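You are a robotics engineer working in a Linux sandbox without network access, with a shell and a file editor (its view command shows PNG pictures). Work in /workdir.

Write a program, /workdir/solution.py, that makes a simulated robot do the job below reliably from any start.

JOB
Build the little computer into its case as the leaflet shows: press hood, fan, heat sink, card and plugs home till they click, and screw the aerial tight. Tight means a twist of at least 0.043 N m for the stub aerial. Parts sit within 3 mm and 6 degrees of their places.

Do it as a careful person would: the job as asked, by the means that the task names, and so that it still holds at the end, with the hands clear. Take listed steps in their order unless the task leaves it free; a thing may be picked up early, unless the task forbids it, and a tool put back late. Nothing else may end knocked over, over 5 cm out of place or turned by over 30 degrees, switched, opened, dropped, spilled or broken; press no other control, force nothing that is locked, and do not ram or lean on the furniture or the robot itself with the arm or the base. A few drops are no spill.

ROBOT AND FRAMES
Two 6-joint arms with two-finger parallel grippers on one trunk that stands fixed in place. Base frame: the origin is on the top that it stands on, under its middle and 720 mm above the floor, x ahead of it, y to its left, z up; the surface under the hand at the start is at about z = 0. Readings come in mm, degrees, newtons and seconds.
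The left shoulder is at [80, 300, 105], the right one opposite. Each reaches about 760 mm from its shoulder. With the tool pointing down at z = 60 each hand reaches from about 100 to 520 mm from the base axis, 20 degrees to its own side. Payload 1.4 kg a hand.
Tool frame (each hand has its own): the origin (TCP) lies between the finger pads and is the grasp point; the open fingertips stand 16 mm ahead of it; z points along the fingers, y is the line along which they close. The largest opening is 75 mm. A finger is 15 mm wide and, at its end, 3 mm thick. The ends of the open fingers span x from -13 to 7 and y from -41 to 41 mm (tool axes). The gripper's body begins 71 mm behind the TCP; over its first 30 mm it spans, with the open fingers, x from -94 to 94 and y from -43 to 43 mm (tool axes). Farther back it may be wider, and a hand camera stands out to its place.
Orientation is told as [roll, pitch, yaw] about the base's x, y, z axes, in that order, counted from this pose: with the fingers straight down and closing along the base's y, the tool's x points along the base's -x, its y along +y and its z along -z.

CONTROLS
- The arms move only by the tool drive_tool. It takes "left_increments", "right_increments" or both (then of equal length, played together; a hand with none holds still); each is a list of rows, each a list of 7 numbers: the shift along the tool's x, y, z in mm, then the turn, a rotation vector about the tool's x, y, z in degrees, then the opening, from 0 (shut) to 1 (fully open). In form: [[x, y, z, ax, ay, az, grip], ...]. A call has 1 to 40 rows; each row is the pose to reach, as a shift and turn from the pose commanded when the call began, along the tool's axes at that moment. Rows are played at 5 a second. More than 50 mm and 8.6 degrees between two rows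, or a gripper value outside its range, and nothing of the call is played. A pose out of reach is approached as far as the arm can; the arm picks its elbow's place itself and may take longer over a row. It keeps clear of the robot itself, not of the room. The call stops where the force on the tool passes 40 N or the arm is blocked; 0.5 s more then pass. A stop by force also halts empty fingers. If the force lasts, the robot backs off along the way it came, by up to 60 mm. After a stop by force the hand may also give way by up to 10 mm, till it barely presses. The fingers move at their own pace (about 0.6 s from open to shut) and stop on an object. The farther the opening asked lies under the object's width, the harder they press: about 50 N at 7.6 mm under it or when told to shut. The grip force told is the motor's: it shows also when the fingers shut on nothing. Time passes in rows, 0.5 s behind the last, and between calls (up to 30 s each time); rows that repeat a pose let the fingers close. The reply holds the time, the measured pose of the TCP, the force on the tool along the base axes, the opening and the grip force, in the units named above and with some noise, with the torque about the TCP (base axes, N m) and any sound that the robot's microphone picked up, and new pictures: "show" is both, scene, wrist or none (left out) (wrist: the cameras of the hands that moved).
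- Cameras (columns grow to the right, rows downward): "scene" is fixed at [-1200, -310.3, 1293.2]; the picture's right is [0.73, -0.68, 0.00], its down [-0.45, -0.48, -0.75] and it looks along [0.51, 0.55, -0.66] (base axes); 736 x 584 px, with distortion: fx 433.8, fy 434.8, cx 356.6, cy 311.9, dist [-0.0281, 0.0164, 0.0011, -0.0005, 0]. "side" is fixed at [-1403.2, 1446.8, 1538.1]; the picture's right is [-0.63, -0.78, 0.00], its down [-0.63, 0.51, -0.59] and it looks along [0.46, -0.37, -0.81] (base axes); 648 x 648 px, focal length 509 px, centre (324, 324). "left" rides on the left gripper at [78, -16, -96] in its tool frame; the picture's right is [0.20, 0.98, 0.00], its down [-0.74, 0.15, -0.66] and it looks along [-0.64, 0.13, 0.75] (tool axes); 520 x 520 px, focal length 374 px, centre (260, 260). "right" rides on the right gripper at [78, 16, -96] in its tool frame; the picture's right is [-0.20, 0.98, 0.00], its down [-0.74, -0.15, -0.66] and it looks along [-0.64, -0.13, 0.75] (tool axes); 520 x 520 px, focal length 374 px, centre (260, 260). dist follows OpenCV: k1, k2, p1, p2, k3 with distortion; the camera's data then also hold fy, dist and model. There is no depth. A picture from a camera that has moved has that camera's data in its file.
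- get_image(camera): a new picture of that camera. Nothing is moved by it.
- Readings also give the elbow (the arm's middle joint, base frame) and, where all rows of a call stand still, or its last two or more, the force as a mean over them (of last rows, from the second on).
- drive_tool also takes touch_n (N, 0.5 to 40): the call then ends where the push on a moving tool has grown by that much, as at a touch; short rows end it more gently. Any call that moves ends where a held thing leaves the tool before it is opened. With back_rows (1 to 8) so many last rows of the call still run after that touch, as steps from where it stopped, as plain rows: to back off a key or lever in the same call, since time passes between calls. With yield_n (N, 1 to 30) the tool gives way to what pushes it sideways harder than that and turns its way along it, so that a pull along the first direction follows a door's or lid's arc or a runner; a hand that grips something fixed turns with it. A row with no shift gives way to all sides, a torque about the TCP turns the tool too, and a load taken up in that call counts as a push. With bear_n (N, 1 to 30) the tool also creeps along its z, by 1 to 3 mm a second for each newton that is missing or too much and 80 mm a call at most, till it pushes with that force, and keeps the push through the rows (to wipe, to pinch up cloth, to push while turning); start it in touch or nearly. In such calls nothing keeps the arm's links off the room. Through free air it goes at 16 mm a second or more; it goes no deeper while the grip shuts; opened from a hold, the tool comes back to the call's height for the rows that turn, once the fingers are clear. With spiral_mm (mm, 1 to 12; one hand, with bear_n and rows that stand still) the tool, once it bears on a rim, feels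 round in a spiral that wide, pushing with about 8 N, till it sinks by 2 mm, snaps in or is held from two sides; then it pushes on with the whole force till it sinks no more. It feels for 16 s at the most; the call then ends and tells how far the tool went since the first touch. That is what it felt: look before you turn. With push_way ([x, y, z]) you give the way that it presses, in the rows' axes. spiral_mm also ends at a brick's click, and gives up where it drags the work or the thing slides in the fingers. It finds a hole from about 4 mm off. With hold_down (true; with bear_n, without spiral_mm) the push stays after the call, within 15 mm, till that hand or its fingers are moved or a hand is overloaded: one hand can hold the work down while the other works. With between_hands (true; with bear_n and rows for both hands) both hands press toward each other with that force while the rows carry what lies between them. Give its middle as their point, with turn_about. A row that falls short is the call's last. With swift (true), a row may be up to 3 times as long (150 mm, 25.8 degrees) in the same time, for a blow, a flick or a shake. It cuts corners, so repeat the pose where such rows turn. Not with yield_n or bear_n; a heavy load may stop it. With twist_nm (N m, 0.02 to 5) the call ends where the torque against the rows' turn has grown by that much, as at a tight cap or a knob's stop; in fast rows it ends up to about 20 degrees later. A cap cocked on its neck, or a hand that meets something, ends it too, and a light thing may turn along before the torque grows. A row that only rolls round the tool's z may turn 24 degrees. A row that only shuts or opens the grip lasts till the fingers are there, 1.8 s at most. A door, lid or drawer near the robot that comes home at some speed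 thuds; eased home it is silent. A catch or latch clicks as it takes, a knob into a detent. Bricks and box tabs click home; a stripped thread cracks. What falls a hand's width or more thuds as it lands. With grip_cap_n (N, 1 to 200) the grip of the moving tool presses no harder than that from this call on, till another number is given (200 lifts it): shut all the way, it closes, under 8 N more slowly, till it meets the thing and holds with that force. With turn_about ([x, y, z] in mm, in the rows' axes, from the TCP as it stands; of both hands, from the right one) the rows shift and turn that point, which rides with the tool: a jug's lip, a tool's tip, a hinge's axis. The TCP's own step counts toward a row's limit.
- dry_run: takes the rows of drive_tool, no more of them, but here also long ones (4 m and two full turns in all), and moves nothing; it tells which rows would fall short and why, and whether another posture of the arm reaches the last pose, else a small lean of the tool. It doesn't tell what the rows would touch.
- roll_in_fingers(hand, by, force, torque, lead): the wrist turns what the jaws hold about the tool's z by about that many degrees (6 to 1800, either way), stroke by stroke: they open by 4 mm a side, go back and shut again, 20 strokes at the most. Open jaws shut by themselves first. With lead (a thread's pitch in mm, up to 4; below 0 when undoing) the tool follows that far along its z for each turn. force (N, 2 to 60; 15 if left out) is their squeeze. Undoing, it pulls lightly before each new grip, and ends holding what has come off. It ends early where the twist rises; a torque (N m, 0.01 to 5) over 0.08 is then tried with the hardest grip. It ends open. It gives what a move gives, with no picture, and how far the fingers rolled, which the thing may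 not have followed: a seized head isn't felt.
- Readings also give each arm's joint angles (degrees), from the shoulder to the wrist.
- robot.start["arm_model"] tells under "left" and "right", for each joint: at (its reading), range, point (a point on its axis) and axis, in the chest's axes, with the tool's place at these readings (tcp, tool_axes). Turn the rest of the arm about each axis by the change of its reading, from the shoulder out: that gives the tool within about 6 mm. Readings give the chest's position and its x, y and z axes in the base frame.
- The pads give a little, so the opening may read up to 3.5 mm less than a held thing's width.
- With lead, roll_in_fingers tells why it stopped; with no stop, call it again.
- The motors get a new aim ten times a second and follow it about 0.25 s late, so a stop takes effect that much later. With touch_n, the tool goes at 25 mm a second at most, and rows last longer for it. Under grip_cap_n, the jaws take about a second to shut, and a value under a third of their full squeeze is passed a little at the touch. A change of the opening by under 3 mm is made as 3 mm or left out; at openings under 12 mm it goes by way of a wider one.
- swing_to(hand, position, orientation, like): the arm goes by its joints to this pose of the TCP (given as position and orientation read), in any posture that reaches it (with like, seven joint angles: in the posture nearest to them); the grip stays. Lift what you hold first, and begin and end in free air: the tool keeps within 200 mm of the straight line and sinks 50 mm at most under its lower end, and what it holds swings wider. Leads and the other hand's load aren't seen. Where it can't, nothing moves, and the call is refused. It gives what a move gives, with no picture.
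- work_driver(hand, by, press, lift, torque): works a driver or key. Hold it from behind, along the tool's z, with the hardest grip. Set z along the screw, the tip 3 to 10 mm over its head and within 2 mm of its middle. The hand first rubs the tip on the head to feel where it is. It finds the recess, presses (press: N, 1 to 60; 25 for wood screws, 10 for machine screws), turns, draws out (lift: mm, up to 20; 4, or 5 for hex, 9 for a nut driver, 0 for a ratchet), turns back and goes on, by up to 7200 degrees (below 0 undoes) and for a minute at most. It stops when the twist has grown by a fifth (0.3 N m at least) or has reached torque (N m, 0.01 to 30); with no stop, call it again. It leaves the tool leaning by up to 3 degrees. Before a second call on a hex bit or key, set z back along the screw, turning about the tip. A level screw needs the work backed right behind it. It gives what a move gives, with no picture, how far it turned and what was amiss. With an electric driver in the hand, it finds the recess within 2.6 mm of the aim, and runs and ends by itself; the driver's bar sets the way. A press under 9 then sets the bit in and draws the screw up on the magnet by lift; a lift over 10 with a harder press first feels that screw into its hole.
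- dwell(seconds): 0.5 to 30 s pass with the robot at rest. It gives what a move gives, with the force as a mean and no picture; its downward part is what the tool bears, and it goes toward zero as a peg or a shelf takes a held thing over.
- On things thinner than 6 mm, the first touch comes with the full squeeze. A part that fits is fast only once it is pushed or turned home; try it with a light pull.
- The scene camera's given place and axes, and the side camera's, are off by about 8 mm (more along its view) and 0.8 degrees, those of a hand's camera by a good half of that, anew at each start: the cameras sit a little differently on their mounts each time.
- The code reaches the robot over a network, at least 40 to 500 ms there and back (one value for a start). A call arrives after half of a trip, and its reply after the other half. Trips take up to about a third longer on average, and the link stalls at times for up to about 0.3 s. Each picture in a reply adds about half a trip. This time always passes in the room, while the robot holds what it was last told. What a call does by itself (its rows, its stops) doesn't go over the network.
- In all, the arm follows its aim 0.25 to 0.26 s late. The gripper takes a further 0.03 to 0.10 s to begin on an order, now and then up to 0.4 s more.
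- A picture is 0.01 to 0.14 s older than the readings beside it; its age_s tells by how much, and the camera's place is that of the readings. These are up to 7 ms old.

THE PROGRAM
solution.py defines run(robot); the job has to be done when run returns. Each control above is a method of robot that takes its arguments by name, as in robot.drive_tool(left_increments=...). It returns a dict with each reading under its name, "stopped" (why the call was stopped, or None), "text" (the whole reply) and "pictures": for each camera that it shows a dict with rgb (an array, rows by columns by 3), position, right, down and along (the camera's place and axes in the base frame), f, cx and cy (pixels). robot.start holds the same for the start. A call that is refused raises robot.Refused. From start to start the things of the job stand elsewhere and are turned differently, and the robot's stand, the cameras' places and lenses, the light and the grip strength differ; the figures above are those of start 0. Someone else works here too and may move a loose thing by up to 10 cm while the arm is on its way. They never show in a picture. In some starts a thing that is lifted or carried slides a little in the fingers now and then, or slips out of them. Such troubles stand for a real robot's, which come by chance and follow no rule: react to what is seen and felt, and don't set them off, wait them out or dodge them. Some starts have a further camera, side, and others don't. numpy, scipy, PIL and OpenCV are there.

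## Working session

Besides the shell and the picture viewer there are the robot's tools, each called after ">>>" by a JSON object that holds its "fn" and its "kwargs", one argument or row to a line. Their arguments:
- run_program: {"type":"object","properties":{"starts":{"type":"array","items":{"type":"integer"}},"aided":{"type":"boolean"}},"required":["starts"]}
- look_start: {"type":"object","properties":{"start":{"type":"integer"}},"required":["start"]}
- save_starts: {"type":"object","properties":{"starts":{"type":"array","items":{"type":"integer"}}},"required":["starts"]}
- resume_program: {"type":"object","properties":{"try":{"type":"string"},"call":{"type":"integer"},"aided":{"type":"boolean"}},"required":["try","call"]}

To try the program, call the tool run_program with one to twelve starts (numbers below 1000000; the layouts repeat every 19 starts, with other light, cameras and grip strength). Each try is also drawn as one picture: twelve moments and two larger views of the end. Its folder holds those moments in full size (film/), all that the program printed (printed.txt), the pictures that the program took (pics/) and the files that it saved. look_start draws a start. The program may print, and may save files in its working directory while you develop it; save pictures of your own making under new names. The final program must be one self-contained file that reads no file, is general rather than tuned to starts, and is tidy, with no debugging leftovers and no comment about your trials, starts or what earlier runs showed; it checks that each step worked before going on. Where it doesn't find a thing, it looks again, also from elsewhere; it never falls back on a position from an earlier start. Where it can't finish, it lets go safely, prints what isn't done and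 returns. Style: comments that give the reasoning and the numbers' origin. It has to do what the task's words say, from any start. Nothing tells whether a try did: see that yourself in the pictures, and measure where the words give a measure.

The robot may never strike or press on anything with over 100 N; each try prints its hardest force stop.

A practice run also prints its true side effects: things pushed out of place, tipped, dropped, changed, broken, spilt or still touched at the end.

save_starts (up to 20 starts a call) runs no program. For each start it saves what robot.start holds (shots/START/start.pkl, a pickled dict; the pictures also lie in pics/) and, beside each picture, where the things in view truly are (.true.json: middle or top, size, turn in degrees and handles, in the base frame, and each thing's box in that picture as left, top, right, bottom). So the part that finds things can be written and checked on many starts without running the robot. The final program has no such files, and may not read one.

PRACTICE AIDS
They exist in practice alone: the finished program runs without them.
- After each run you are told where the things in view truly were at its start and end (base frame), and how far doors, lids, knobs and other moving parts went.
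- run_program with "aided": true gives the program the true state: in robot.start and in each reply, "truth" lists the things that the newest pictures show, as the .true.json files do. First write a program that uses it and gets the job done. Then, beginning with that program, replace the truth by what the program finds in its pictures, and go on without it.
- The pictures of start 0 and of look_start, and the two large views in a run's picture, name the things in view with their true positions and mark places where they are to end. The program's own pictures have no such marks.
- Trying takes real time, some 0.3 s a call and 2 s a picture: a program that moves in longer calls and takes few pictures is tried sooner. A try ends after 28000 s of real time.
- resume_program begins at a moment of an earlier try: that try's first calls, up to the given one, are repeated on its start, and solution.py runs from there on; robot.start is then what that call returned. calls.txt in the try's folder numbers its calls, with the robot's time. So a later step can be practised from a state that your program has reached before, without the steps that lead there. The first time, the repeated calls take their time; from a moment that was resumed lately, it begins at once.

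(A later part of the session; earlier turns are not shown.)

>>> {"fn": "run_program", "kwargs": {
  "starts": [1076,1077,1078,1079,1080,1081,1082,1083,1084,1085,1086,1087]
}}

```text
start 1076: the program ran to its end; ended at 852 s after 1765 calls; force stops 0; side effects: none; picture: runs/052_start1076/film.png
truly, at the start (base frame, mm): case base middle [183.0, 33.0, 12.0], turned 178.0 degrees; computer board middle [34.0, 153.0, 9.0], turned 120.0 degrees; heat sink middle [334.0, 50.0, 9.0], turned -85.0 degrees; servo card middle [149.0, -291.0, 13.0], turned 51.0 degrees; case hood middle [326.0, 154.0, 22.0], turned -93.0 degrees; cooling fan middle [128.0, -94.0, 8.0], turned 126.0 degrees; stub aerial middle [291.0, -216.0, 58.0], turned -95.0 degrees; trackball receiver middle [251.0, -210.0, 37.0], turned -95.0 degrees; memory stick middle [256.0, -155.0, 41.0], turned -95.0 degrees; plug holder middle [273.0, -184.0, 11.0], turned -95.0 degrees; trackball ball middle [219.0, -317.0, 25.0], turned -13.0 degrees; small dish middle [219.0, -317.0, 11.0], turned -115.0 degrees; wrist rest middle [257.0, 430.0, 12.0], turned 0.0 degrees; leaflet middle [512.0, -95.0, 118.0], turned -86.0 degrees; small dish middle [182.0, 345.0, 11.0], turned -90.0 degrees; key cap middle [297.0, 520.0, 8.0], turned -90.0 degrees
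truly, at the end (base frame, mm): case base middle [183.0, 33.0, 12.0], turned 178.0 degrees; computer board middle [183.0, 33.0, 25.0], turned 177.0 degrees; heat sink middle [201.0, 40.0, 27.0], turned -3.0 degrees; servo card middle [196.0, 13.0, 31.0], turned -3.0 degrees; case hood middle [183.0, 33.0, 32.0], turned 177.0 degrees; cooling fan middle [202.0, 40.0, 56.0], turned 177.0 degrees; stub aerial middle [156.0, 16.0, 71.0], turned -33.0 degrees; trackball receiver middle [161.0, 34.0, 45.0], turned -3.0 degrees; memory stick middle [162.0, 51.0, 49.0], turned -3.0 degrees; trackball ball middle [219.0, -317.0, 25.0], turned -13.0 degrees; small dish middle [219.0, -317.0, 11.0], turned -115.0 degrees; wrist rest middle [257.0, 430.0, 12.0], turned 0.0 degrees; small dish middle [182.0, 345.0, 11.0], turned -90.0 degrees; key cap middle [297.0, 520.0, 8.0], turned -90.0 degrees; plug holder middle [274.0, -184.0, 11.0], turned -95.0 degrees; key switch middle [237.0, 535.0, 11.0], turned -90.0 degrees
Trouble with the board: the left arm would fall short.
Trouble with the board: the right arm would fall short.
Trouble with the card: the card has turned in the fingers.
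Done: all parts are in, and the aerial is tight.

start 1077: the program ran to its end; ended at 693 s after 622 calls; force stops 0; side effects: none; picture: runs/052_start1077/film.png
truly, at the start (base frame, mm): case base middle [260.0, 138.0, 12.0], turned -93.0 degrees; computer board middle [104.0, 124.0, 9.0], turned 127.0 degrees; heat sink middle [89.0, -3.0, 9.0], turned -131.0 degrees; servo card middle [146.0, 258.0, 13.0], turned -12.0 degrees; case hood middle [408.0, 375.0, 22.0], turned 112.0 degrees; cooling fan middle [294.0, -1.0, 8.0], turned -7.0 degrees; stub aerial middle [235.0, -94.0, 58.0], turned -88.0 degrees; trackball receiver middle [195.0, -94.0, 37.0], turned -88.0 degrees; memory stick middle [193.0, -38.0, 41.0], turned -88.0 degrees; trackball ball middle [317.0, -227.0, 25.0], turned 45.0 degrees; small dish middle [317.0, -227.0, 11.0], turned -57.0 degrees; leaflet middle [473.0, 64.0, 118.0], turned -89.0 degrees; small dish middle [182.0, 445.0, 11.0], turned -90.0 degrees; wrist rest middle [257.0, 530.0, 12.0], turned 0.0 degrees; plug holder middle [214.0, -65.0, 11.0], turned -88.0 degrees; key cap middle [297.0, 620.0, 8.0], turned -90.0 degrees
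truly, at the end (base frame, mm): case base middle [260.0, 138.0, 12.0], turned -93.0 degrees; computer board middle [259.0, 138.0, 25.0], turned -93.0 degrees; heat sink middle [252.0, 156.0, 27.0], turned -93.0 degrees; servo card middle [279.0, 151.0, 31.0], turned 87.0 degrees; case hood middle [260.0, 138.0, 32.0], turned -93.0 degrees; cooling fan middle [253.0, 156.0, 56.0], turned 87.0 degrees; stub aerial middle [276.0, 111.0, 71.0], turned 148.0 degrees; trackball receiver middle [258.0, 116.0, 45.0], turned 87.0 degrees; memory stick middle [242.0, 116.0, 49.0], turned -93.0 degrees; trackball ball middle [317.0, -227.0, 25.0], turned 45.0 degrees; small dish middle [182.0, 445.0, 11.0], turned -90.0 degrees; small dish middle [317.0, -227.0, 11.0], turned -57.0 degrees; wrist rest middle [257.0, 530.0, 12.0], turned 0.0 degrees; key cap middle [297.0, 620.0, 8.0], turned -90.0 degrees; key switch middle [237.0, 635.0, 11.0], turned -90.0 degrees; plug holder middle [215.0, -66.0, 11.0], turned -87.0 degrees
Done: all parts are in, and the aerial is tight.

start 1078: the program ran to its end; ended at 791 s after 656 calls; force stops 0; side effects: none; picture: runs/052_start1078/film.png
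truly, at the start (base frame, mm): case base middle [268.0, 28.0, 12.0], turned 98.0 degrees; computer board middle [126.0, 24.0, 9.0], turned 46.0 degrees; case hood middle [433.0, 323.0, 22.0], turned 70.0 degrees; cooling fan middle [122.0, -134.0, 8.0], turned -18.0 degrees; stub aerial middle [237.0, -215.0, 58.0], turned -100.0 degrees; trackball receiver middle [198.0, -206.0, 37.0], turned -100.0 degrees; memory stick middle [207.0, -151.0, 41.0], turned -100.0 degrees; trackball ball middle [265.0, -320.0, 25.0], turned 50.0 degrees; small dish middle [265.0, -320.0, 11.0], turned -52.0 degrees; wrist rest middle [257.0, 430.0, 12.0], turned 0.0 degrees; plug holder middle [222.0, -182.0, 11.0], turned -100.0 degrees; small dish middle [182.0, 345.0, 11.0], turned -90.0 degrees; key cap middle [297.0, 520.0, 8.0], turned -90.0 degrees; leaflet middle [466.0, 17.0, 118.0], turned -89.0 degrees; resin ball middle [377.0, 585.0, 33.0], turned -90.0 degrees; ball rest middle [377.0, 585.0, 6.0], turned -90.0 degrees
truly, at the end (base frame, mm): case base middle [268.0, 28.0, 12.0], turned 98.0 degrees; computer board middle [268.0, 28.0, 25.0], turned 98.0 degrees; case hood middle [268.0, 28.0, 32.0], turned 98.0 degrees; cooling fan middle [279.0, 11.0, 56.0], turned 98.0 degrees; stub aerial middle [246.0, 51.0, 71.0], turned -53.0 degrees; memory stick middle [281.0, 52.0, 49.0], turned -82.0 degrees; trackball ball middle [265.0, -320.0, 25.0], turned 50.0 degrees; small dish middle [265.0, -320.0, 11.0], turned -52.0 degrees; wrist rest middle [257.0, 430.0, 12.0], turned 0.0 degrees; small dish middle [182.0, 345.0, 11.0], turned -90.0 degrees; key cap middle [297.0, 520.0, 8.0], turned -90.0 degrees; plug holder middle [223.0, -182.0, 11.0], turned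 -100.0 degrees; key switch middle [237.0, 535.0, 11.0], turned -90.0 degrees; switch board middle [172.0, 545.0, 7.0], turned -90.0 degrees; key cap middle [297.0, 585.0, 8.0], turned -90.0 degrees; key switch middle [237.0, 590.0, 11.0], turned -90.0 degrees
Trouble with the heat sink: the heat sink is not where it was.
Done: all parts are in, and the aerial is tight.

start 1079: the program ran to its end; ended at 899 s after 558 calls; force stops 0; side effects: none; picture: runs/052_start1079/film.png
truly, at the start (base frame, mm): case base middle [338.0, -267.0, 12.0], turned -100.0 degrees; computer board middle [94.0, -101.0, 9.0], turned -136.0 degrees; heat sink middle [345.0, -384.0, 9.0], turned 60.0 degrees; servo card middle [341.0, -448.0, 13.0], turned 144.0 degrees; case hood middle [349.0, -32.0, 22.0], turned -69.0 degrees; cooling fan middle [210.0, -206.0, 8.0], turned -173.0 degrees; stub aerial middle [279.0, -473.0, 58.0], turned -91.0 degrees; trackball receiver middle [239.0, -470.0, 37.0], turned -91.0 degrees; memory stick middle [241.0, -414.0, 41.0], turned -91.0 degrees; resin ball middle [427.0, 335.0, 33.0], turned -90.0 degrees; trackball ball middle [149.0, -539.0, 25.0], turned 2.0 degrees; small dish middle [149.0, -539.0, 11.0], turned -100.0 degrees; ball rest middle [427.0, 335.0, 6.0], turned -90.0 degrees; key cap middle [347.0, 270.0, 8.0], turned -90.0 degrees; key cap middle [347.0, 335.0, 8.0], turned -90.0 degrees; key switch middle [287.0, 285.0, 11.0], turned -90.0 degrees
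truly, at the end (base frame, mm): case base middle [338.0, -267.0, 12.0], turned -100.0 degrees; computer board middle [338.0, -267.0, 25.0], turned -99.0 degrees; heat sink middle [333.0, -248.0, 27.0], turned 81.0 degrees; servo card middle [359.0, -256.0, 31.0], turned -99.0 degrees; case hood middle [338.0, -267.0, 32.0], turned -100.0 degrees; cooling fan middle [333.0, -248.0, 56.0], turned 80.0 degrees; stub aerial middle [352.0, -296.0, 71.0], turned -99.0 degrees; trackball receiver middle [335.0, -289.0, 45.0], turned -98.0 degrees; memory stick middle [318.0, -286.0, 49.0], turned -100.0 degrees; key switch middle [287.0, 340.0, 11.0], turned -90.0 degrees; key switch middle [287.0, 285.0, 11.0], turned -90.0 degrees; switch board middle [222.0, 295.0, 7.0], turned -90.0 degrees; plug holder middle [261.0, -444.0, 11.0], turned -91.0 degrees; key cap middle [347.0, 335.0, 8.0], turned -90.0 degrees; key cap middle [347.0, 270.0, 8.0], turned -90.0 degrees; trackball base middle [311.0, 480.0, 36.0], turned -90.0 degrees
Trouble with the fan: the fan is not where it was.
Done: all parts are in, and the aerial is tight.

start 1080: the program ran to its end; ended at 728 s after 627 calls; force stops 0; side effects: none; picture: runs/052_start1080/film.png
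truly, at the start (base frame, mm): case base middle [309.0, 2.0, 12.0], turned -72.0 degrees; computer board middle [190.0, 149.0, 9.0], turned 154.0 degrees; heat sink middle [429.0, 179.0, 9.0], turned -139.0 degrees; servo card middle [304.0, -116.0, 13.0], turned 37.0 degrees; case hood middle [396.0, 311.0, 22.0], turned -173.0 degrees; cooling fan middle [388.0, -255.0, 8.0], turned 163.0 degrees; stub aerial middle [267.0, -200.0, 58.0], turned -90.0 degrees; trackball receiver middle [227.0, -197.0, 37.0], turned -90.0 degrees; memory stick middle [227.0, -141.0, 41.0], turned -90.0 degrees; wrist rest middle [307.0, 430.0, 12.0], turned 0.0 degrees; small dish middle [232.0, 345.0, 11.0], turned -90.0 degrees; plug holder middle [247.0, -170.0, 11.0], turned -90.0 degrees; trackball ball middle [177.0, -280.0, 25.0], turned 9.0 degrees; small dish middle [177.0, -280.0, 11.0], turned -93.0 degrees; key cap middle [347.0, 520.0, 8.0], turned -90.0 degrees; leaflet middle [575.0, -88.0, 118.0], turned -86.0 degrees
truly, at the end (base frame, mm): case base middle [310.0, 2.0, 12.0], turned -72.0 degrees; computer board middle [310.0, 2.0, 25.0], turned -72.0 degrees; heat sink middle [297.0, 17.0, 27.0], turned 108.0 degrees; servo card middle [324.0, 22.0, 31.0], turned 108.0 degrees; case hood middle [310.0, 2.0, 32.0], turned -72.0 degrees; cooling fan middle [296.0, 17.0, 56.0], turned -72.0 degrees; stub aerial middle [335.0, -17.0, 71.0], turned -162.0 degrees; trackball receiver middle [317.0, -19.0, 45.0], turned -70.0 degrees; memory stick middle [301.0, -24.0, 49.0], turned -72.0 degrees; small dish middle [232.0, 345.0, 11.0], turned -90.0 degrees; trackball ball middle [177.0, -280.0, 25.0], turned 9.0 degrees; wrist rest middle [307.0, 430.0, 12.0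], turned 0.0 degrees; small dish middle [177.0, -280.0, 11.0], turned -93.0 degrees; plug holder middle [247.0, -170.0, 11.0], turned -90.0 degrees; key cap middle [347.0, 520.0, 8.0], turned -90.0 degrees; switch board middle [222.0, 545.0, 7.0], turned -90.0 degrees
Done: all parts are in, and the aerial is tight.

start 1081: the program ran to its end; ended at 591 s after 561 calls; force stops 0; side effects: none; picture: runs/052_start1081/film.png
truly, at the start (base frame, mm): case base middle [319.0, 64.0, 12.0], turned -94.0 degrees; computer board middle [303.0, 258.0, 9.0], turned -99.0 degrees; heat sink middle [375.0, 227.0, 9.0], turned -37.0 degrees; servo card middle [162.0, 171.0, 13.0], turned -101.0 degrees; case hood middle [460.0, 301.0, 22.0], turned -168.0 degrees; cooling fan middle [217.0, 49.0, 8.0], turned -46.0 degrees; stub aerial middle [277.0, -163.0, 58.0], turned -76.0 degrees; trackball receiver middle [238.0, -171.0, 37.0], turned -76.0 degrees; memory stick middle [224.0, -116.0, 41.0], turned -76.0 degrees; trackball ball middle [208.0, -263.0, 25.0], turned 3.0 degrees; small dish middle [232.0, 395.0, 11.0], turned -90.0 degrees; small dish middle [208.0, -263.0, 11.0], turned -99.0 degrees; wrist rest middle [307.0, 480.0, 12.0], turned 0.0 degrees; plug holder middle [251.0, -139.0, 11.0], turned -76.0 degrees; leaflet middle [559.0, -42.0, 118.0], turned -79.0 degrees; key cap middle [347.0, 570.0, 8.0], turned -90.0 degrees
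truly, at the end (base frame, mm): case base middle [319.0, 64.0, 12.0], turned -94.0 degrees; computer board middle [319.0, 63.0, 25.0], turned -94.0 degrees; servo card middle [339.0, 76.0, 31.0], turned -94.0 degrees; case hood middle [319.0, 64.0, 32.0], turned -94.0 degrees; cooling fan middle [312.0, 82.0, 56.0], turned -95.0 degrees; stub aerial middle [335.0, 36.0, 71.0], turned -124.0 degrees; trackball receiver middle [318.0, 41.0, 45.0], turned 86.0 degrees; memory stick middle [301.0, 42.0, 49.0], turned 85.0 degrees; small dish middle [232.0, 395.0, 11.0], turned -90.0 degrees; trackball ball middle [208.0, -263.0, 25.0], turned 3.0 degrees; small dish middle [208.0, -263.0, 11.0], turned -99.0 degrees; wrist rest middle [307.0, 480.0, 12.0], turned 0.0 degrees; plug holder middle [253.0, -138.0, 11.0], turned -75.0 degrees; key cap middle [347.0, 570.0, 8.0], turned -90.0 degrees; switch board middle [222.0, 595.0, 7.0], turned -90.0 degrees; key cap middle [347.0, 635.0, 8.0], turned -90.0 degrees
Done: all parts are in, and the aerial is tight.

start 1082: the program ran to its end; ended at 681 s after 501 calls; force stops 0; side effects: none; picture: runs/052_start1082/film.png
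truly, at the start (base frame, mm): case base middle [258.0, -10.0, 12.0], turned -174.0 degrees; computer board middle [101.0, 115.0, 9.0], turned 54.0 degrees; heat sink middle [137.0, -121.0, 9.0], turned -17.0 degrees; servo card middle [271.0, -294.0, 13.0], turned -169.0 degrees; case hood middle [335.0, 210.0, 22.0], turned -40.0 degrees; cooling fan middle [210.0, -189.0, 8.0], turned 139.0 degrees; stub aerial middle [335.0, -192.0, 58.0], turned -83.0 degrees; trackball receiver middle [295.0, -195.0, 37.0], turned -83.0 degrees; memory stick middle [288.0, -139.0, 41.0], turned -83.0 degrees; wrist rest middle [257.0, 330.0, 12.0], turned 0.0 degrees; key cap middle [297.0, 420.0, 8.0], turned -90.0 degrees; plug holder middle [311.0, -164.0, 11.0], turned -83.0 degrees; leaflet middle [534.0, -153.0, 118.0], turned -97.0 degrees; resin ball middle [377.0, 485.0, 33.0], turned -90.0 degrees; ball rest middle [377.0, 485.0, 6.0], turned -90.0 degrees; trackball ball middle [217.0, -385.0, 25.0], turned 31.0 degrees
truly, at the end (base frame, mm): case base middle [258.0, -10.0, 12.0], turned -174.0 degrees; computer board middle [257.0, -10.0, 25.0], turned -174.0 degrees; heat sink middle [274.0, 0.0, 27.0], turned 7.0 degrees; case hood middle [258.0, -10.0, 32.0], turned -173.0 degrees; cooling fan middle [275.0, 0.0, 56.0], turned -83.0 degrees; memory stick middle [234.0, 5.0, 49.0], turned 6.0 degrees; trackball ball middle [217.0, -385.0, 25.0], turned 31.0 degrees; wrist rest middle [257.0, 330.0, 12.0], turned 0.0 degrees; small dish middle [217.0, -385.0, 11.0], turned -71.0 degrees; key cap middle [297.0, 420.0, 8.0], turned -90.0 degrees; key switch middle [237.0, 435.0, 11.0], turned -90.0 degrees; small dish middle [182.0, 245.0, 11.0], turned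 -90.0 degrees; switch board middle [172.0, 445.0, 7.0], turned -90.0 degrees; key cap middle [297.0, 485.0, 8.0], turned -90.0 degrees; key switch middle [237.0, 490.0, 11.0], turned -90.0 degrees; resin ball middle [377.0, 485.0, 33.0], turned -90.0 degrees
Done: all parts are in, and the aerial is tight.

start 1083: the program ran to its end; ended at 678 s after 512 calls; force stops 0; side effects: none; picture: runs/052_start1083/film.png
truly, at the start (base frame, mm): case base middle [347.0, 18.0, 12.0], turned -91.0 degrees; computer board middle [77.0, 140.0, 9.0], turned 129.0 degrees; heat sink middle [415.0, 247.0, 9.0], turned -121.0 degrees; servo card middle [214.0, 29.0, 13.0], turned 20.0 degrees; case hood middle [297.0, 203.0, 22.0], turned 93.0 degrees; cooling fan middle [159.0, -54.0, 8.0], turned -70.0 degrees; stub aerial middle [311.0, -218.0, 58.0], turned -99.0 degrees; trackball receiver middle [272.0, -209.0, 37.0], turned -99.0 degrees; memory stick middle [281.0, -154.0, 41.0], turned -99.0 degrees; wrist rest middle [307.0, 430.0, 12.0], turned 0.0 degrees; plug holder middle [296.0, -185.0, 11.0], turned -99.0 degrees; small dish middle [232.0, 345.0, 11.0], turned -90.0 degrees; trackball ball middle [221.0, -330.0, 25.0], turned 10.0 degrees; small dish middle [221.0, -330.0, 11.0], turned -92.0 degrees; leaflet middle [533.0, -109.0, 118.0], turned -90.0 degrees; key cap middle [347.0, 520.0, 8.0], turned -90.0 degrees
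truly, at the end (base frame, mm): case base middle [346.0, 18.0, 12.0], turned -91.0 degrees; computer board middle [346.0, 17.0, 25.0], turned -90.0 degrees; heat sink middle [338.0, 35.0, 27.0], turned 90.0 degrees; servo card middle [365.0, 31.0, 31.0], turned 89.0 degrees; case hood middle [346.0, 18.0, 32.0], turned -91.0 degrees; cooling fan middle [339.0, 36.0, 56.0], turned -90.0 degrees; stub aerial middle [364.0, -9.0, 71.0], turned -150.0 degrees; trackball receiver middle [346.0, -5.0, 45.0], turned -90.0 degrees; memory stick middle [329.0, -5.0, 49.0], turned -90.0 degrees; trackball ball middle [221.0, -330.0, 25.0], turned 10.0 degrees; small dish middle [232.0, 345.0, 11.0], turned -90.0 degrees; small dish middle [221.0, -330.0, 11.0], turned -92.0 degrees; wrist rest middle [307.0, 430.0, 12.0], turned 0.0 degrees; plug holder middle [296.0, -184.0, 11.0], turned -99.0 degrees; key cap middle [347.0, 520.0, 8.0], turned -90.0 degrees; switch board middle [222.0, 545.0, 7.0], turned -90.0 degrees
Done: all parts are in, and the aerial is tight.

start 1084: the program ran to its end; ended at 1123 s after 1090 calls; force stops 0; side effects: none; picture: runs/052_start1084/film.png
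truly, at the start (base frame, mm): case base middle [288.0, -62.0, 12.0], turned -103.0 degrees; computer board middle [90.0, 26.0, 9.0], turned -87.0 degrees; heat sink middle [249.0, 114.0, 9.0], turned 117.0 degrees; servo card middle [148.0, -135.0, 13.0], turned 64.0 degrees; case hood middle [355.0, 101.0, 22.0], turned 152.0 degrees; cooling fan middle [166.0, -46.0, 8.0], turned -168.0 degrees; stub aerial middle [243.0, -259.0, 58.0], turned -104.0 degrees; trackball receiver middle [204.0, -248.0, 37.0], turned -104.0 degrees; memory stick middle [218.0, -193.0, 41.0], turned -104.0 degrees; trackball ball middle [354.0, -361.0, 25.0], turned 16.0 degrees; small dish middle [354.0, -361.0, 11.0], turned -86.0 degrees; wrist rest middle [307.0, 380.0, 12.0], turned 0.0 degrees; small dish middle [232.0, 295.0, 11.0], turned -90.0 degrees; key cap middle [347.0, 470.0, 8.0], turned -90.0 degrees; plug holder middle [231.0, -225.0, 11.0], turned -104.0 degrees; key switch middle [287.0, 485.0, 11.0], turned -90.0 degrees
truly, at the end (base frame, mm): case base middle [284.0, -61.0, 12.0], turned -104.0 degrees; computer board middle [284.0, -61.0, 25.0], turned -104.0 degrees; heat sink middle [281.0, -42.0, 27.0], turned -14.0 degrees; servo card middle [306.0, -52.0, 31.0], turned 76.0 degrees; case hood middle [284.0, -61.0, 32.0], turned -104.0 degrees; cooling fan middle [281.0, -42.0, 56.0], turned 166.0 degrees; stub aerial middle [296.0, -91.0, 71.0], turned -74.0 degrees; trackball receiver middle [279.0, -83.0, 45.0], turned 76.0 degrees; memory stick middle [263.0, -79.0, 49.0], turned 76.0 degrees; wrist rest middle [307.0, 380.0, 12.0], turned 0.0 degrees; trackball ball middle [354.0, -361.0, 25.0], turned 16.0 degrees; small dish middle [232.0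, 295.0, 11.0], turned -90.0 degrees; small dish middle [354.0, -361.0, 11.0], turned -86.0 degrees; plug holder middle [231.0, -225.0, 11.0], turned -105.0 degrees; key switch middle [287.0, 485.0, 11.0], turned -90.0 degrees; key cap middle [347.0, 470.0, 8.0], turned -90.0 degrees
Trouble with the stick: the right arm was stopped: stopped in row 18 (right hand): the held thing left the tool; the commanded pose is now the measured one.
Trouble with the stick: the stick is not where it was.
Trouble with the stick: the stick is not where it was.
Done: all parts are in, and the aerial is tight.

start 1085: the program ran to its end; ended at 721 s after 945 calls; force stops 0; side effects: none; picture: runs/052_start1085/film.png
truly, at the start (base frame, mm): case base middle [305.0, 17.0, 12.0], turned -1.0 degrees; heat sink middle [117.0, 58.0, 9.0], turned -34.0 degrees; servo card middle [350.0, -176.0, 13.0], turned 155.0 degrees; case hood middle [450.0, 308.0, 22.0], turned 88.0 degrees; cooling fan middle [216.0, -222.0, 8.0], turned -62.0 degrees; stub aerial middle [255.0, -139.0, 58.0], turned -85.0 degrees; trackball receiver middle [215.0, -141.0, 37.0], turned -85.0 degrees; memory stick middle [210.0, -85.0, 41.0], turned -85.0 degrees; trackball ball middle [347.0, -312.0, 25.0], turned -2.0 degrees; small dish middle [347.0, -312.0, 11.0], turned -104.0 degrees; small dish middle [232.0, 395.0, 11.0], turned -90.0 degrees; wrist rest middle [307.0, 480.0, 12.0], turned 0.0 degrees; plug holder middle [233.0, -111.0, 11.0], turned -85.0 degrees; key cap middle [347.0, 570.0, 8.0], turned -90.0 degrees; key switch middle [287.0, 585.0, 11.0], turned -90.0 degrees; leaflet middle [589.0, 7.0, 118.0], turned -96.0 degrees
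truly, at the end (base frame, mm): case base middle [305.0, 17.0, 12.0], turned -1.0 degrees; computer board middle [305.0, 17.0, 25.0], turned -1.0 degrees; heat sink middle [287.0, 9.0, 27.0], turned 179.0 degrees; case hood middle [305.0, 17.0, 32.0], turned -1.0 degrees; cooling fan middle [286.0, 9.0, 56.0], turned 179.0 degrees; stub aerial middle [331.0, 34.0, 71.0], turned -151.0 degrees; trackball receiver middle [327.0, 16.0, 45.0], turned 0.0 degrees; memory stick middle [326.0, -1.0, 49.0], turned 179.0 degrees; trackball ball middle [347.0, -312.0, 25.0], turned -2.0 degrees; small dish middle [232.0, 395.0, 11.0], turned -90.0 degrees; small dish middle [347.0, -312.0, 11.0], turned -104.0 degrees; wrist rest middle [307.0, 480.0, 12.0], turned 0.0 degrees; plug holder middle [233.0, -112.0, 11.0], turned -85.0 degrees; key cap middle [347.0, 570.0, 8.0], turned -90.0 degrees; key switch middle [287.0, 585.0, 11.0], turned -90.0 degrees; switch board middle [222.0, 595.0, 7.0], turned -90.0 degrees
Trouble with the fan: the fan is not where it was.
Trouble with the fan: the right arm would fall short.
Trouble with the fan: the left arm would fall short.
Done: all parts are in, and the aerial is tight.

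start 1086: the program ran to its end; ended at 1453 s after 1500 calls; force stops 0; side effects: none; picture: runs/052_start1086/film.png
truly, at the start (base frame, mm): case base middle [328.0, -59.0, 12.0], turned 72.0 degrees; computer board middle [212.0, 98.0, 9.0], turned 114.0 degrees; heat sink middle [133.0, -240.0, 9.0], turned 24.0 degrees; servo card middle [255.0, -199.0, 13.0], turned -174.0 degrees; case hood middle [377.0, 143.0, 22.0], turned -61.0 degrees; cooling fan middle [182.0, -151.0, 8.0], turned -61.0 degrees; stub aerial middle [321.0, -328.0, 58.0], turned -86.0 degrees; trackball receiver middle [281.0, -329.0, 37.0], turned -86.0 degrees; memory stick middle [277.0, -273.0, 41.0], turned -86.0 degrees; wrist rest middle [307.0, 330.0, 12.0], turned 0.0 degrees; plug holder middle [299.0, -300.0, 11.0], turned -86.0 degrees; key cap middle [347.0, 420.0, 8.0], turned -90.0 degrees; trackball ball middle [331.0, -426.0, 25.0], turned 39.0 degrees; small dish middle [331.0, -426.0, 11.0], turned -63.0 degrees; leaflet middle [552.0, -179.0, 118.0], turned -87.0 degrees; small dish middle [232.0, 245.0, 11.0], turned -90.0 degrees
truly, at the end (base frame, mm): case base middle [328.0, -60.0, 12.0], turned 72.0 degrees; computer board middle [328.0, -60.0, 25.0], turned 73.0 degrees; heat sink middle [330.0, -79.0, 27.0], turned 162.0 degrees; servo card middle [305.0, -68.0, 31.0], turned -108.0 degrees; case hood middle [328.0, -60.0, 32.0], turned 72.0 degrees; cooling fan middle [330.0, -79.0, 56.0], turned -108.0 degrees; stub aerial middle [318.0, -30.0, 71.0], turned -47.0 degrees; trackball receiver middle [334.0, -39.0, 45.0], turned 72.0 degrees; memory stick middle [350.0, -45.0, 49.0], turned -108.0 degrees; wrist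 rest middle [307.0, 330.0, 12.0], turned 0.0 degrees; plug holder middle [296.0, -299.0, 11.0], turned -88.0 degrees; trackball ball middle [331.0, -426.0, 25.0], turned 39.0 degrees; switch board middle [222.0, 445.0, 7.0], turned -90.0 degrees; small dish middle [331.0, -426.0, 11.0], turned -63.0 degrees; key cap middle [347.0, 420.0, 8.0], turned -90.0 degrees; small dish middle [232.0, 245.0, 11.0], turned -90.0 degrees
Trouble with the board: the board is not where it was.
Trouble with the receiver: the receiver does not go in.
Trouble with the receiver: the receiver does not go in.
Done: all parts are in, and the aerial is tight.

start 1087: the program ran to its end; ended at 873 s after 599 calls; force stops 0; side effects: none; picture: runs/052_start1087/film.png
truly, at the start (base frame, mm): case base middle [152.0, -57.0, 12.0], turned 107.0 degrees; computer board middle [205.0, 189.0, 9.0], turned 73.0 degrees; heat sink middle [318.0, 150.0, 9.0], turned -54.0 degrees; servo card middle [314.0, 73.0, 13.0], turned 52.0 degrees; case hood middle [390.0, 264.0, 22.0], turned 69.0 degrees; cooling fan middle [335.0, -31.0, 8.0], turned 18.0 degrees; stub aerial middle [325.0, -169.0, 58.0], turned -96.0 degrees; trackball receiver middle [285.0, -162.0, 37.0], turned -96.0 degrees; memory stick middle [291.0, -107.0, 41.0], turned -96.0 degrees; trackball ball middle [337.0, -336.0, 25.0], turned -6.0 degrees; small dish middle [337.0, -336.0, 11.0], turned -108.0 degrees; wrist rest middle [307.0, 380.0, 12.0], turned 0.0 degrees; small dish middle [232.0, 295.0, 11.0], turned -90.0 degrees; key cap middle [347.0, 470.0, 8.0], turned -90.0 degrees; leaflet middle [548.0, -141.0, 118.0], turned -79.0 degrees; plug holder middle [308.0, -137.0,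 11.0], turned -96.0 degrees
truly, at the end (base frame, mm): case base middle [153.0, -57.0, 12.0], turned 107.0 degrees; computer board middle [152.0, -56.0, 25.0], turned 107.0 degrees; heat sink middle [165.0, -71.0, 27.0], turned -72.0 degrees; servo card middle [138.0, -75.0, 31.0], turned -73.0 degrees; case hood middle [153.0, -57.0, 32.0], turned 107.0 degrees; cooling fan middle [165.0, -72.0, 56.0], turned -163.0 degrees; stub aerial middle [127.0, -37.0, 71.0], turned 167.0 degrees; trackball receiver middle [146.0, -35.0, 45.0], turned -73.0 degrees; memory stick middle [162.0, -30.0, 49.0], turned -74.0 degrees; trackball ball middle [337.0, -336.0, 25.0], turned -6.0 degrees; wrist rest middle [307.0, 380.0, 12.0], turned 0.0 degrees; small dish middle [232.0, 295.0, 11.0], turned -90.0 degrees; small dish middle [337.0, -336.0, 11.0], turned -108.0 degrees; key switch middle [287.0, 485.0, 11.0], turned -90.0 degrees; key cap middle [347.0, 470.0, 8.0], turned -90.0 degrees; switch board middle [222.0, 495.0, 7.0], turned -90.0 degrees
Trouble with the fan: the fan is not where it was.
Done: all parts are in, and the aerial is tight.
```

```bash
cd /workdir; python dev/visits.py /tmp/a.png 052_start1078:268,28 052_start1081:319,64 052_start1082:258,-10 052_start1085:305,17 052_start1084:286,-61 052_start1086:328,-60; grep -n "" runs/051_start1073/calls.txt | head -3; ls runs/052_start1082 runs/052_start1082/film
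```

```text
1:1 0.5 s dry_run
2:2 1.9 s drive_tool
3:3 2.0 s dry_run
runs/052_start1082:
calls.txt
film
film.png
pics
printed.txt
solution.py

runs/052_start1082/film:
00_0s.png
01_32s.png
02_75s.png
03_100s.png
04_129s.png
05_162s.png
06_224s.png
07_277s.png
08_346s.png
09_430s.png
10_594s.png
11_681s.png
```

View /tmp/a.png

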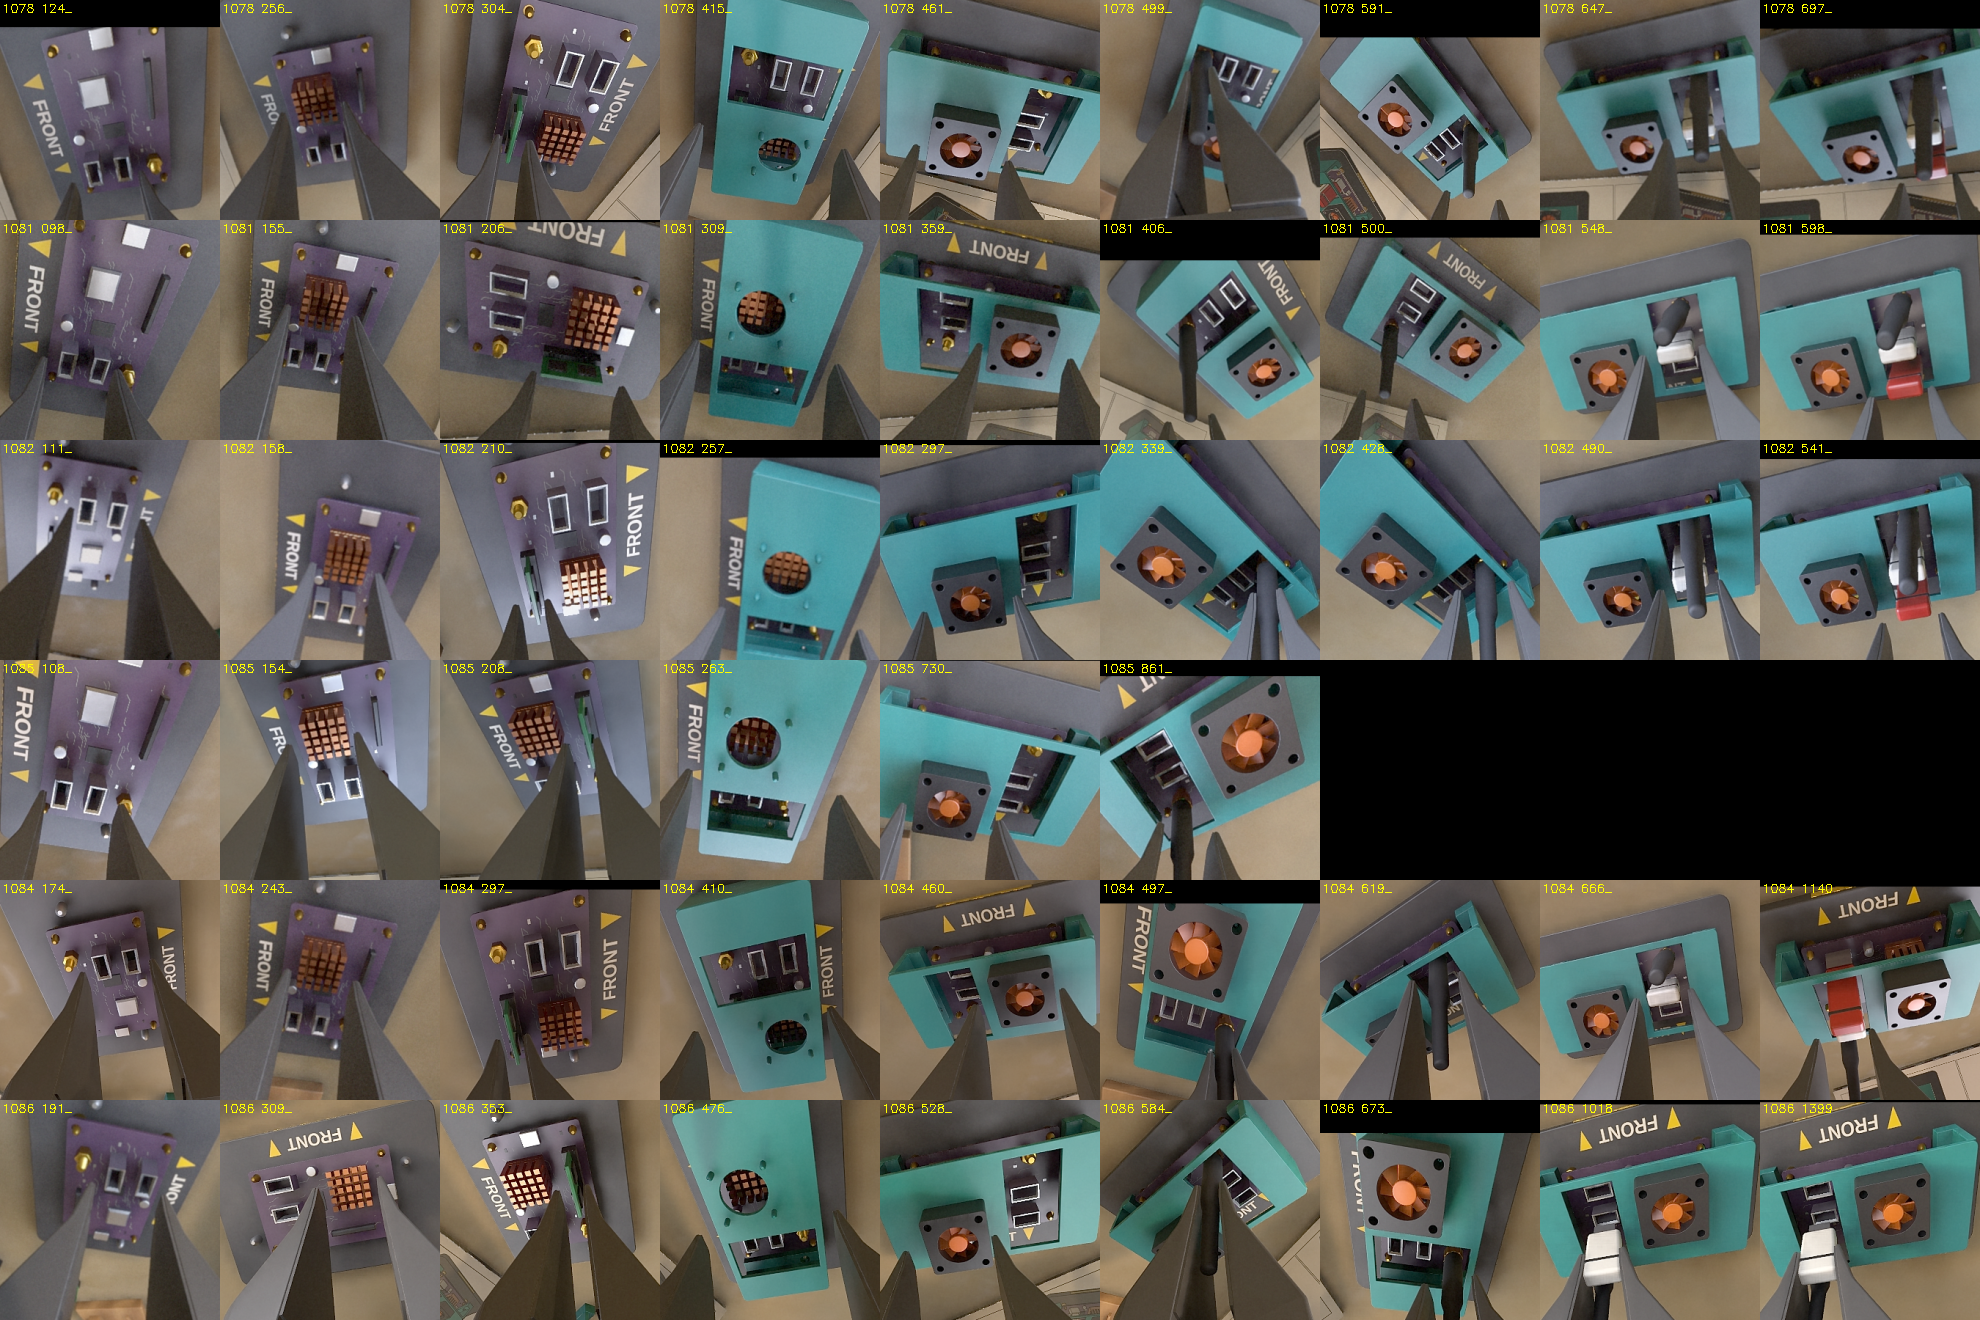

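```bash
cd /workdir; cat > /tmp/m.py <<'E'
import sys,glob,cv2,numpy as np
out=sys.argv[1]; tiles=[]
for a in sys.argv[2:]:
    run,nums=a.split(':')
    fs={int(f.split('/')[-1].split('_')[0]):f for f in glob.glob(f'/workdir/runs/{run}/pics/*.png')}
    for n in map(int,nums.split(',')):
        k=min(fs,key=lambda q:abs(q-n)); im=cv2.imread(fs[k])
        im=cv2.resize((255*(im/255.)**0.75).astype('uint8'),(320,320),interpolation=cv2.INTER_AREA)
        cv2.putText(im,run[9:]+' '+fs[k].split('/')[-1][:-4],(2,14),0,0.5,(0,255,255)); tiles.append(im)
while len(tiles)%6: tiles.append(np.zeros((320,320,3),'uint8'))
cv2.imwrite(out,np.vstack([np.hstack(tiles[i:i+6]) for i in range(0,len(tiles),6)]))
E
python /tmp/m.py /tmp/b.png 052_start1084:680,690,700,710,720,740,780,850,950,1050,1100,1140 051_start1073:230,245,255,265,272,280; ls runs/052_start1084/pics/*.png | wc -l;  ls runs/052_start1086/pics/*.png | wc -l
python /tmp/m.py /tmp/c.png 052_start1086:690,710,730,760,820,900,1000,1030,1060,1100,1200,1300,1400,1430,1460,1490,1520,1600
```

```text
234
406
```

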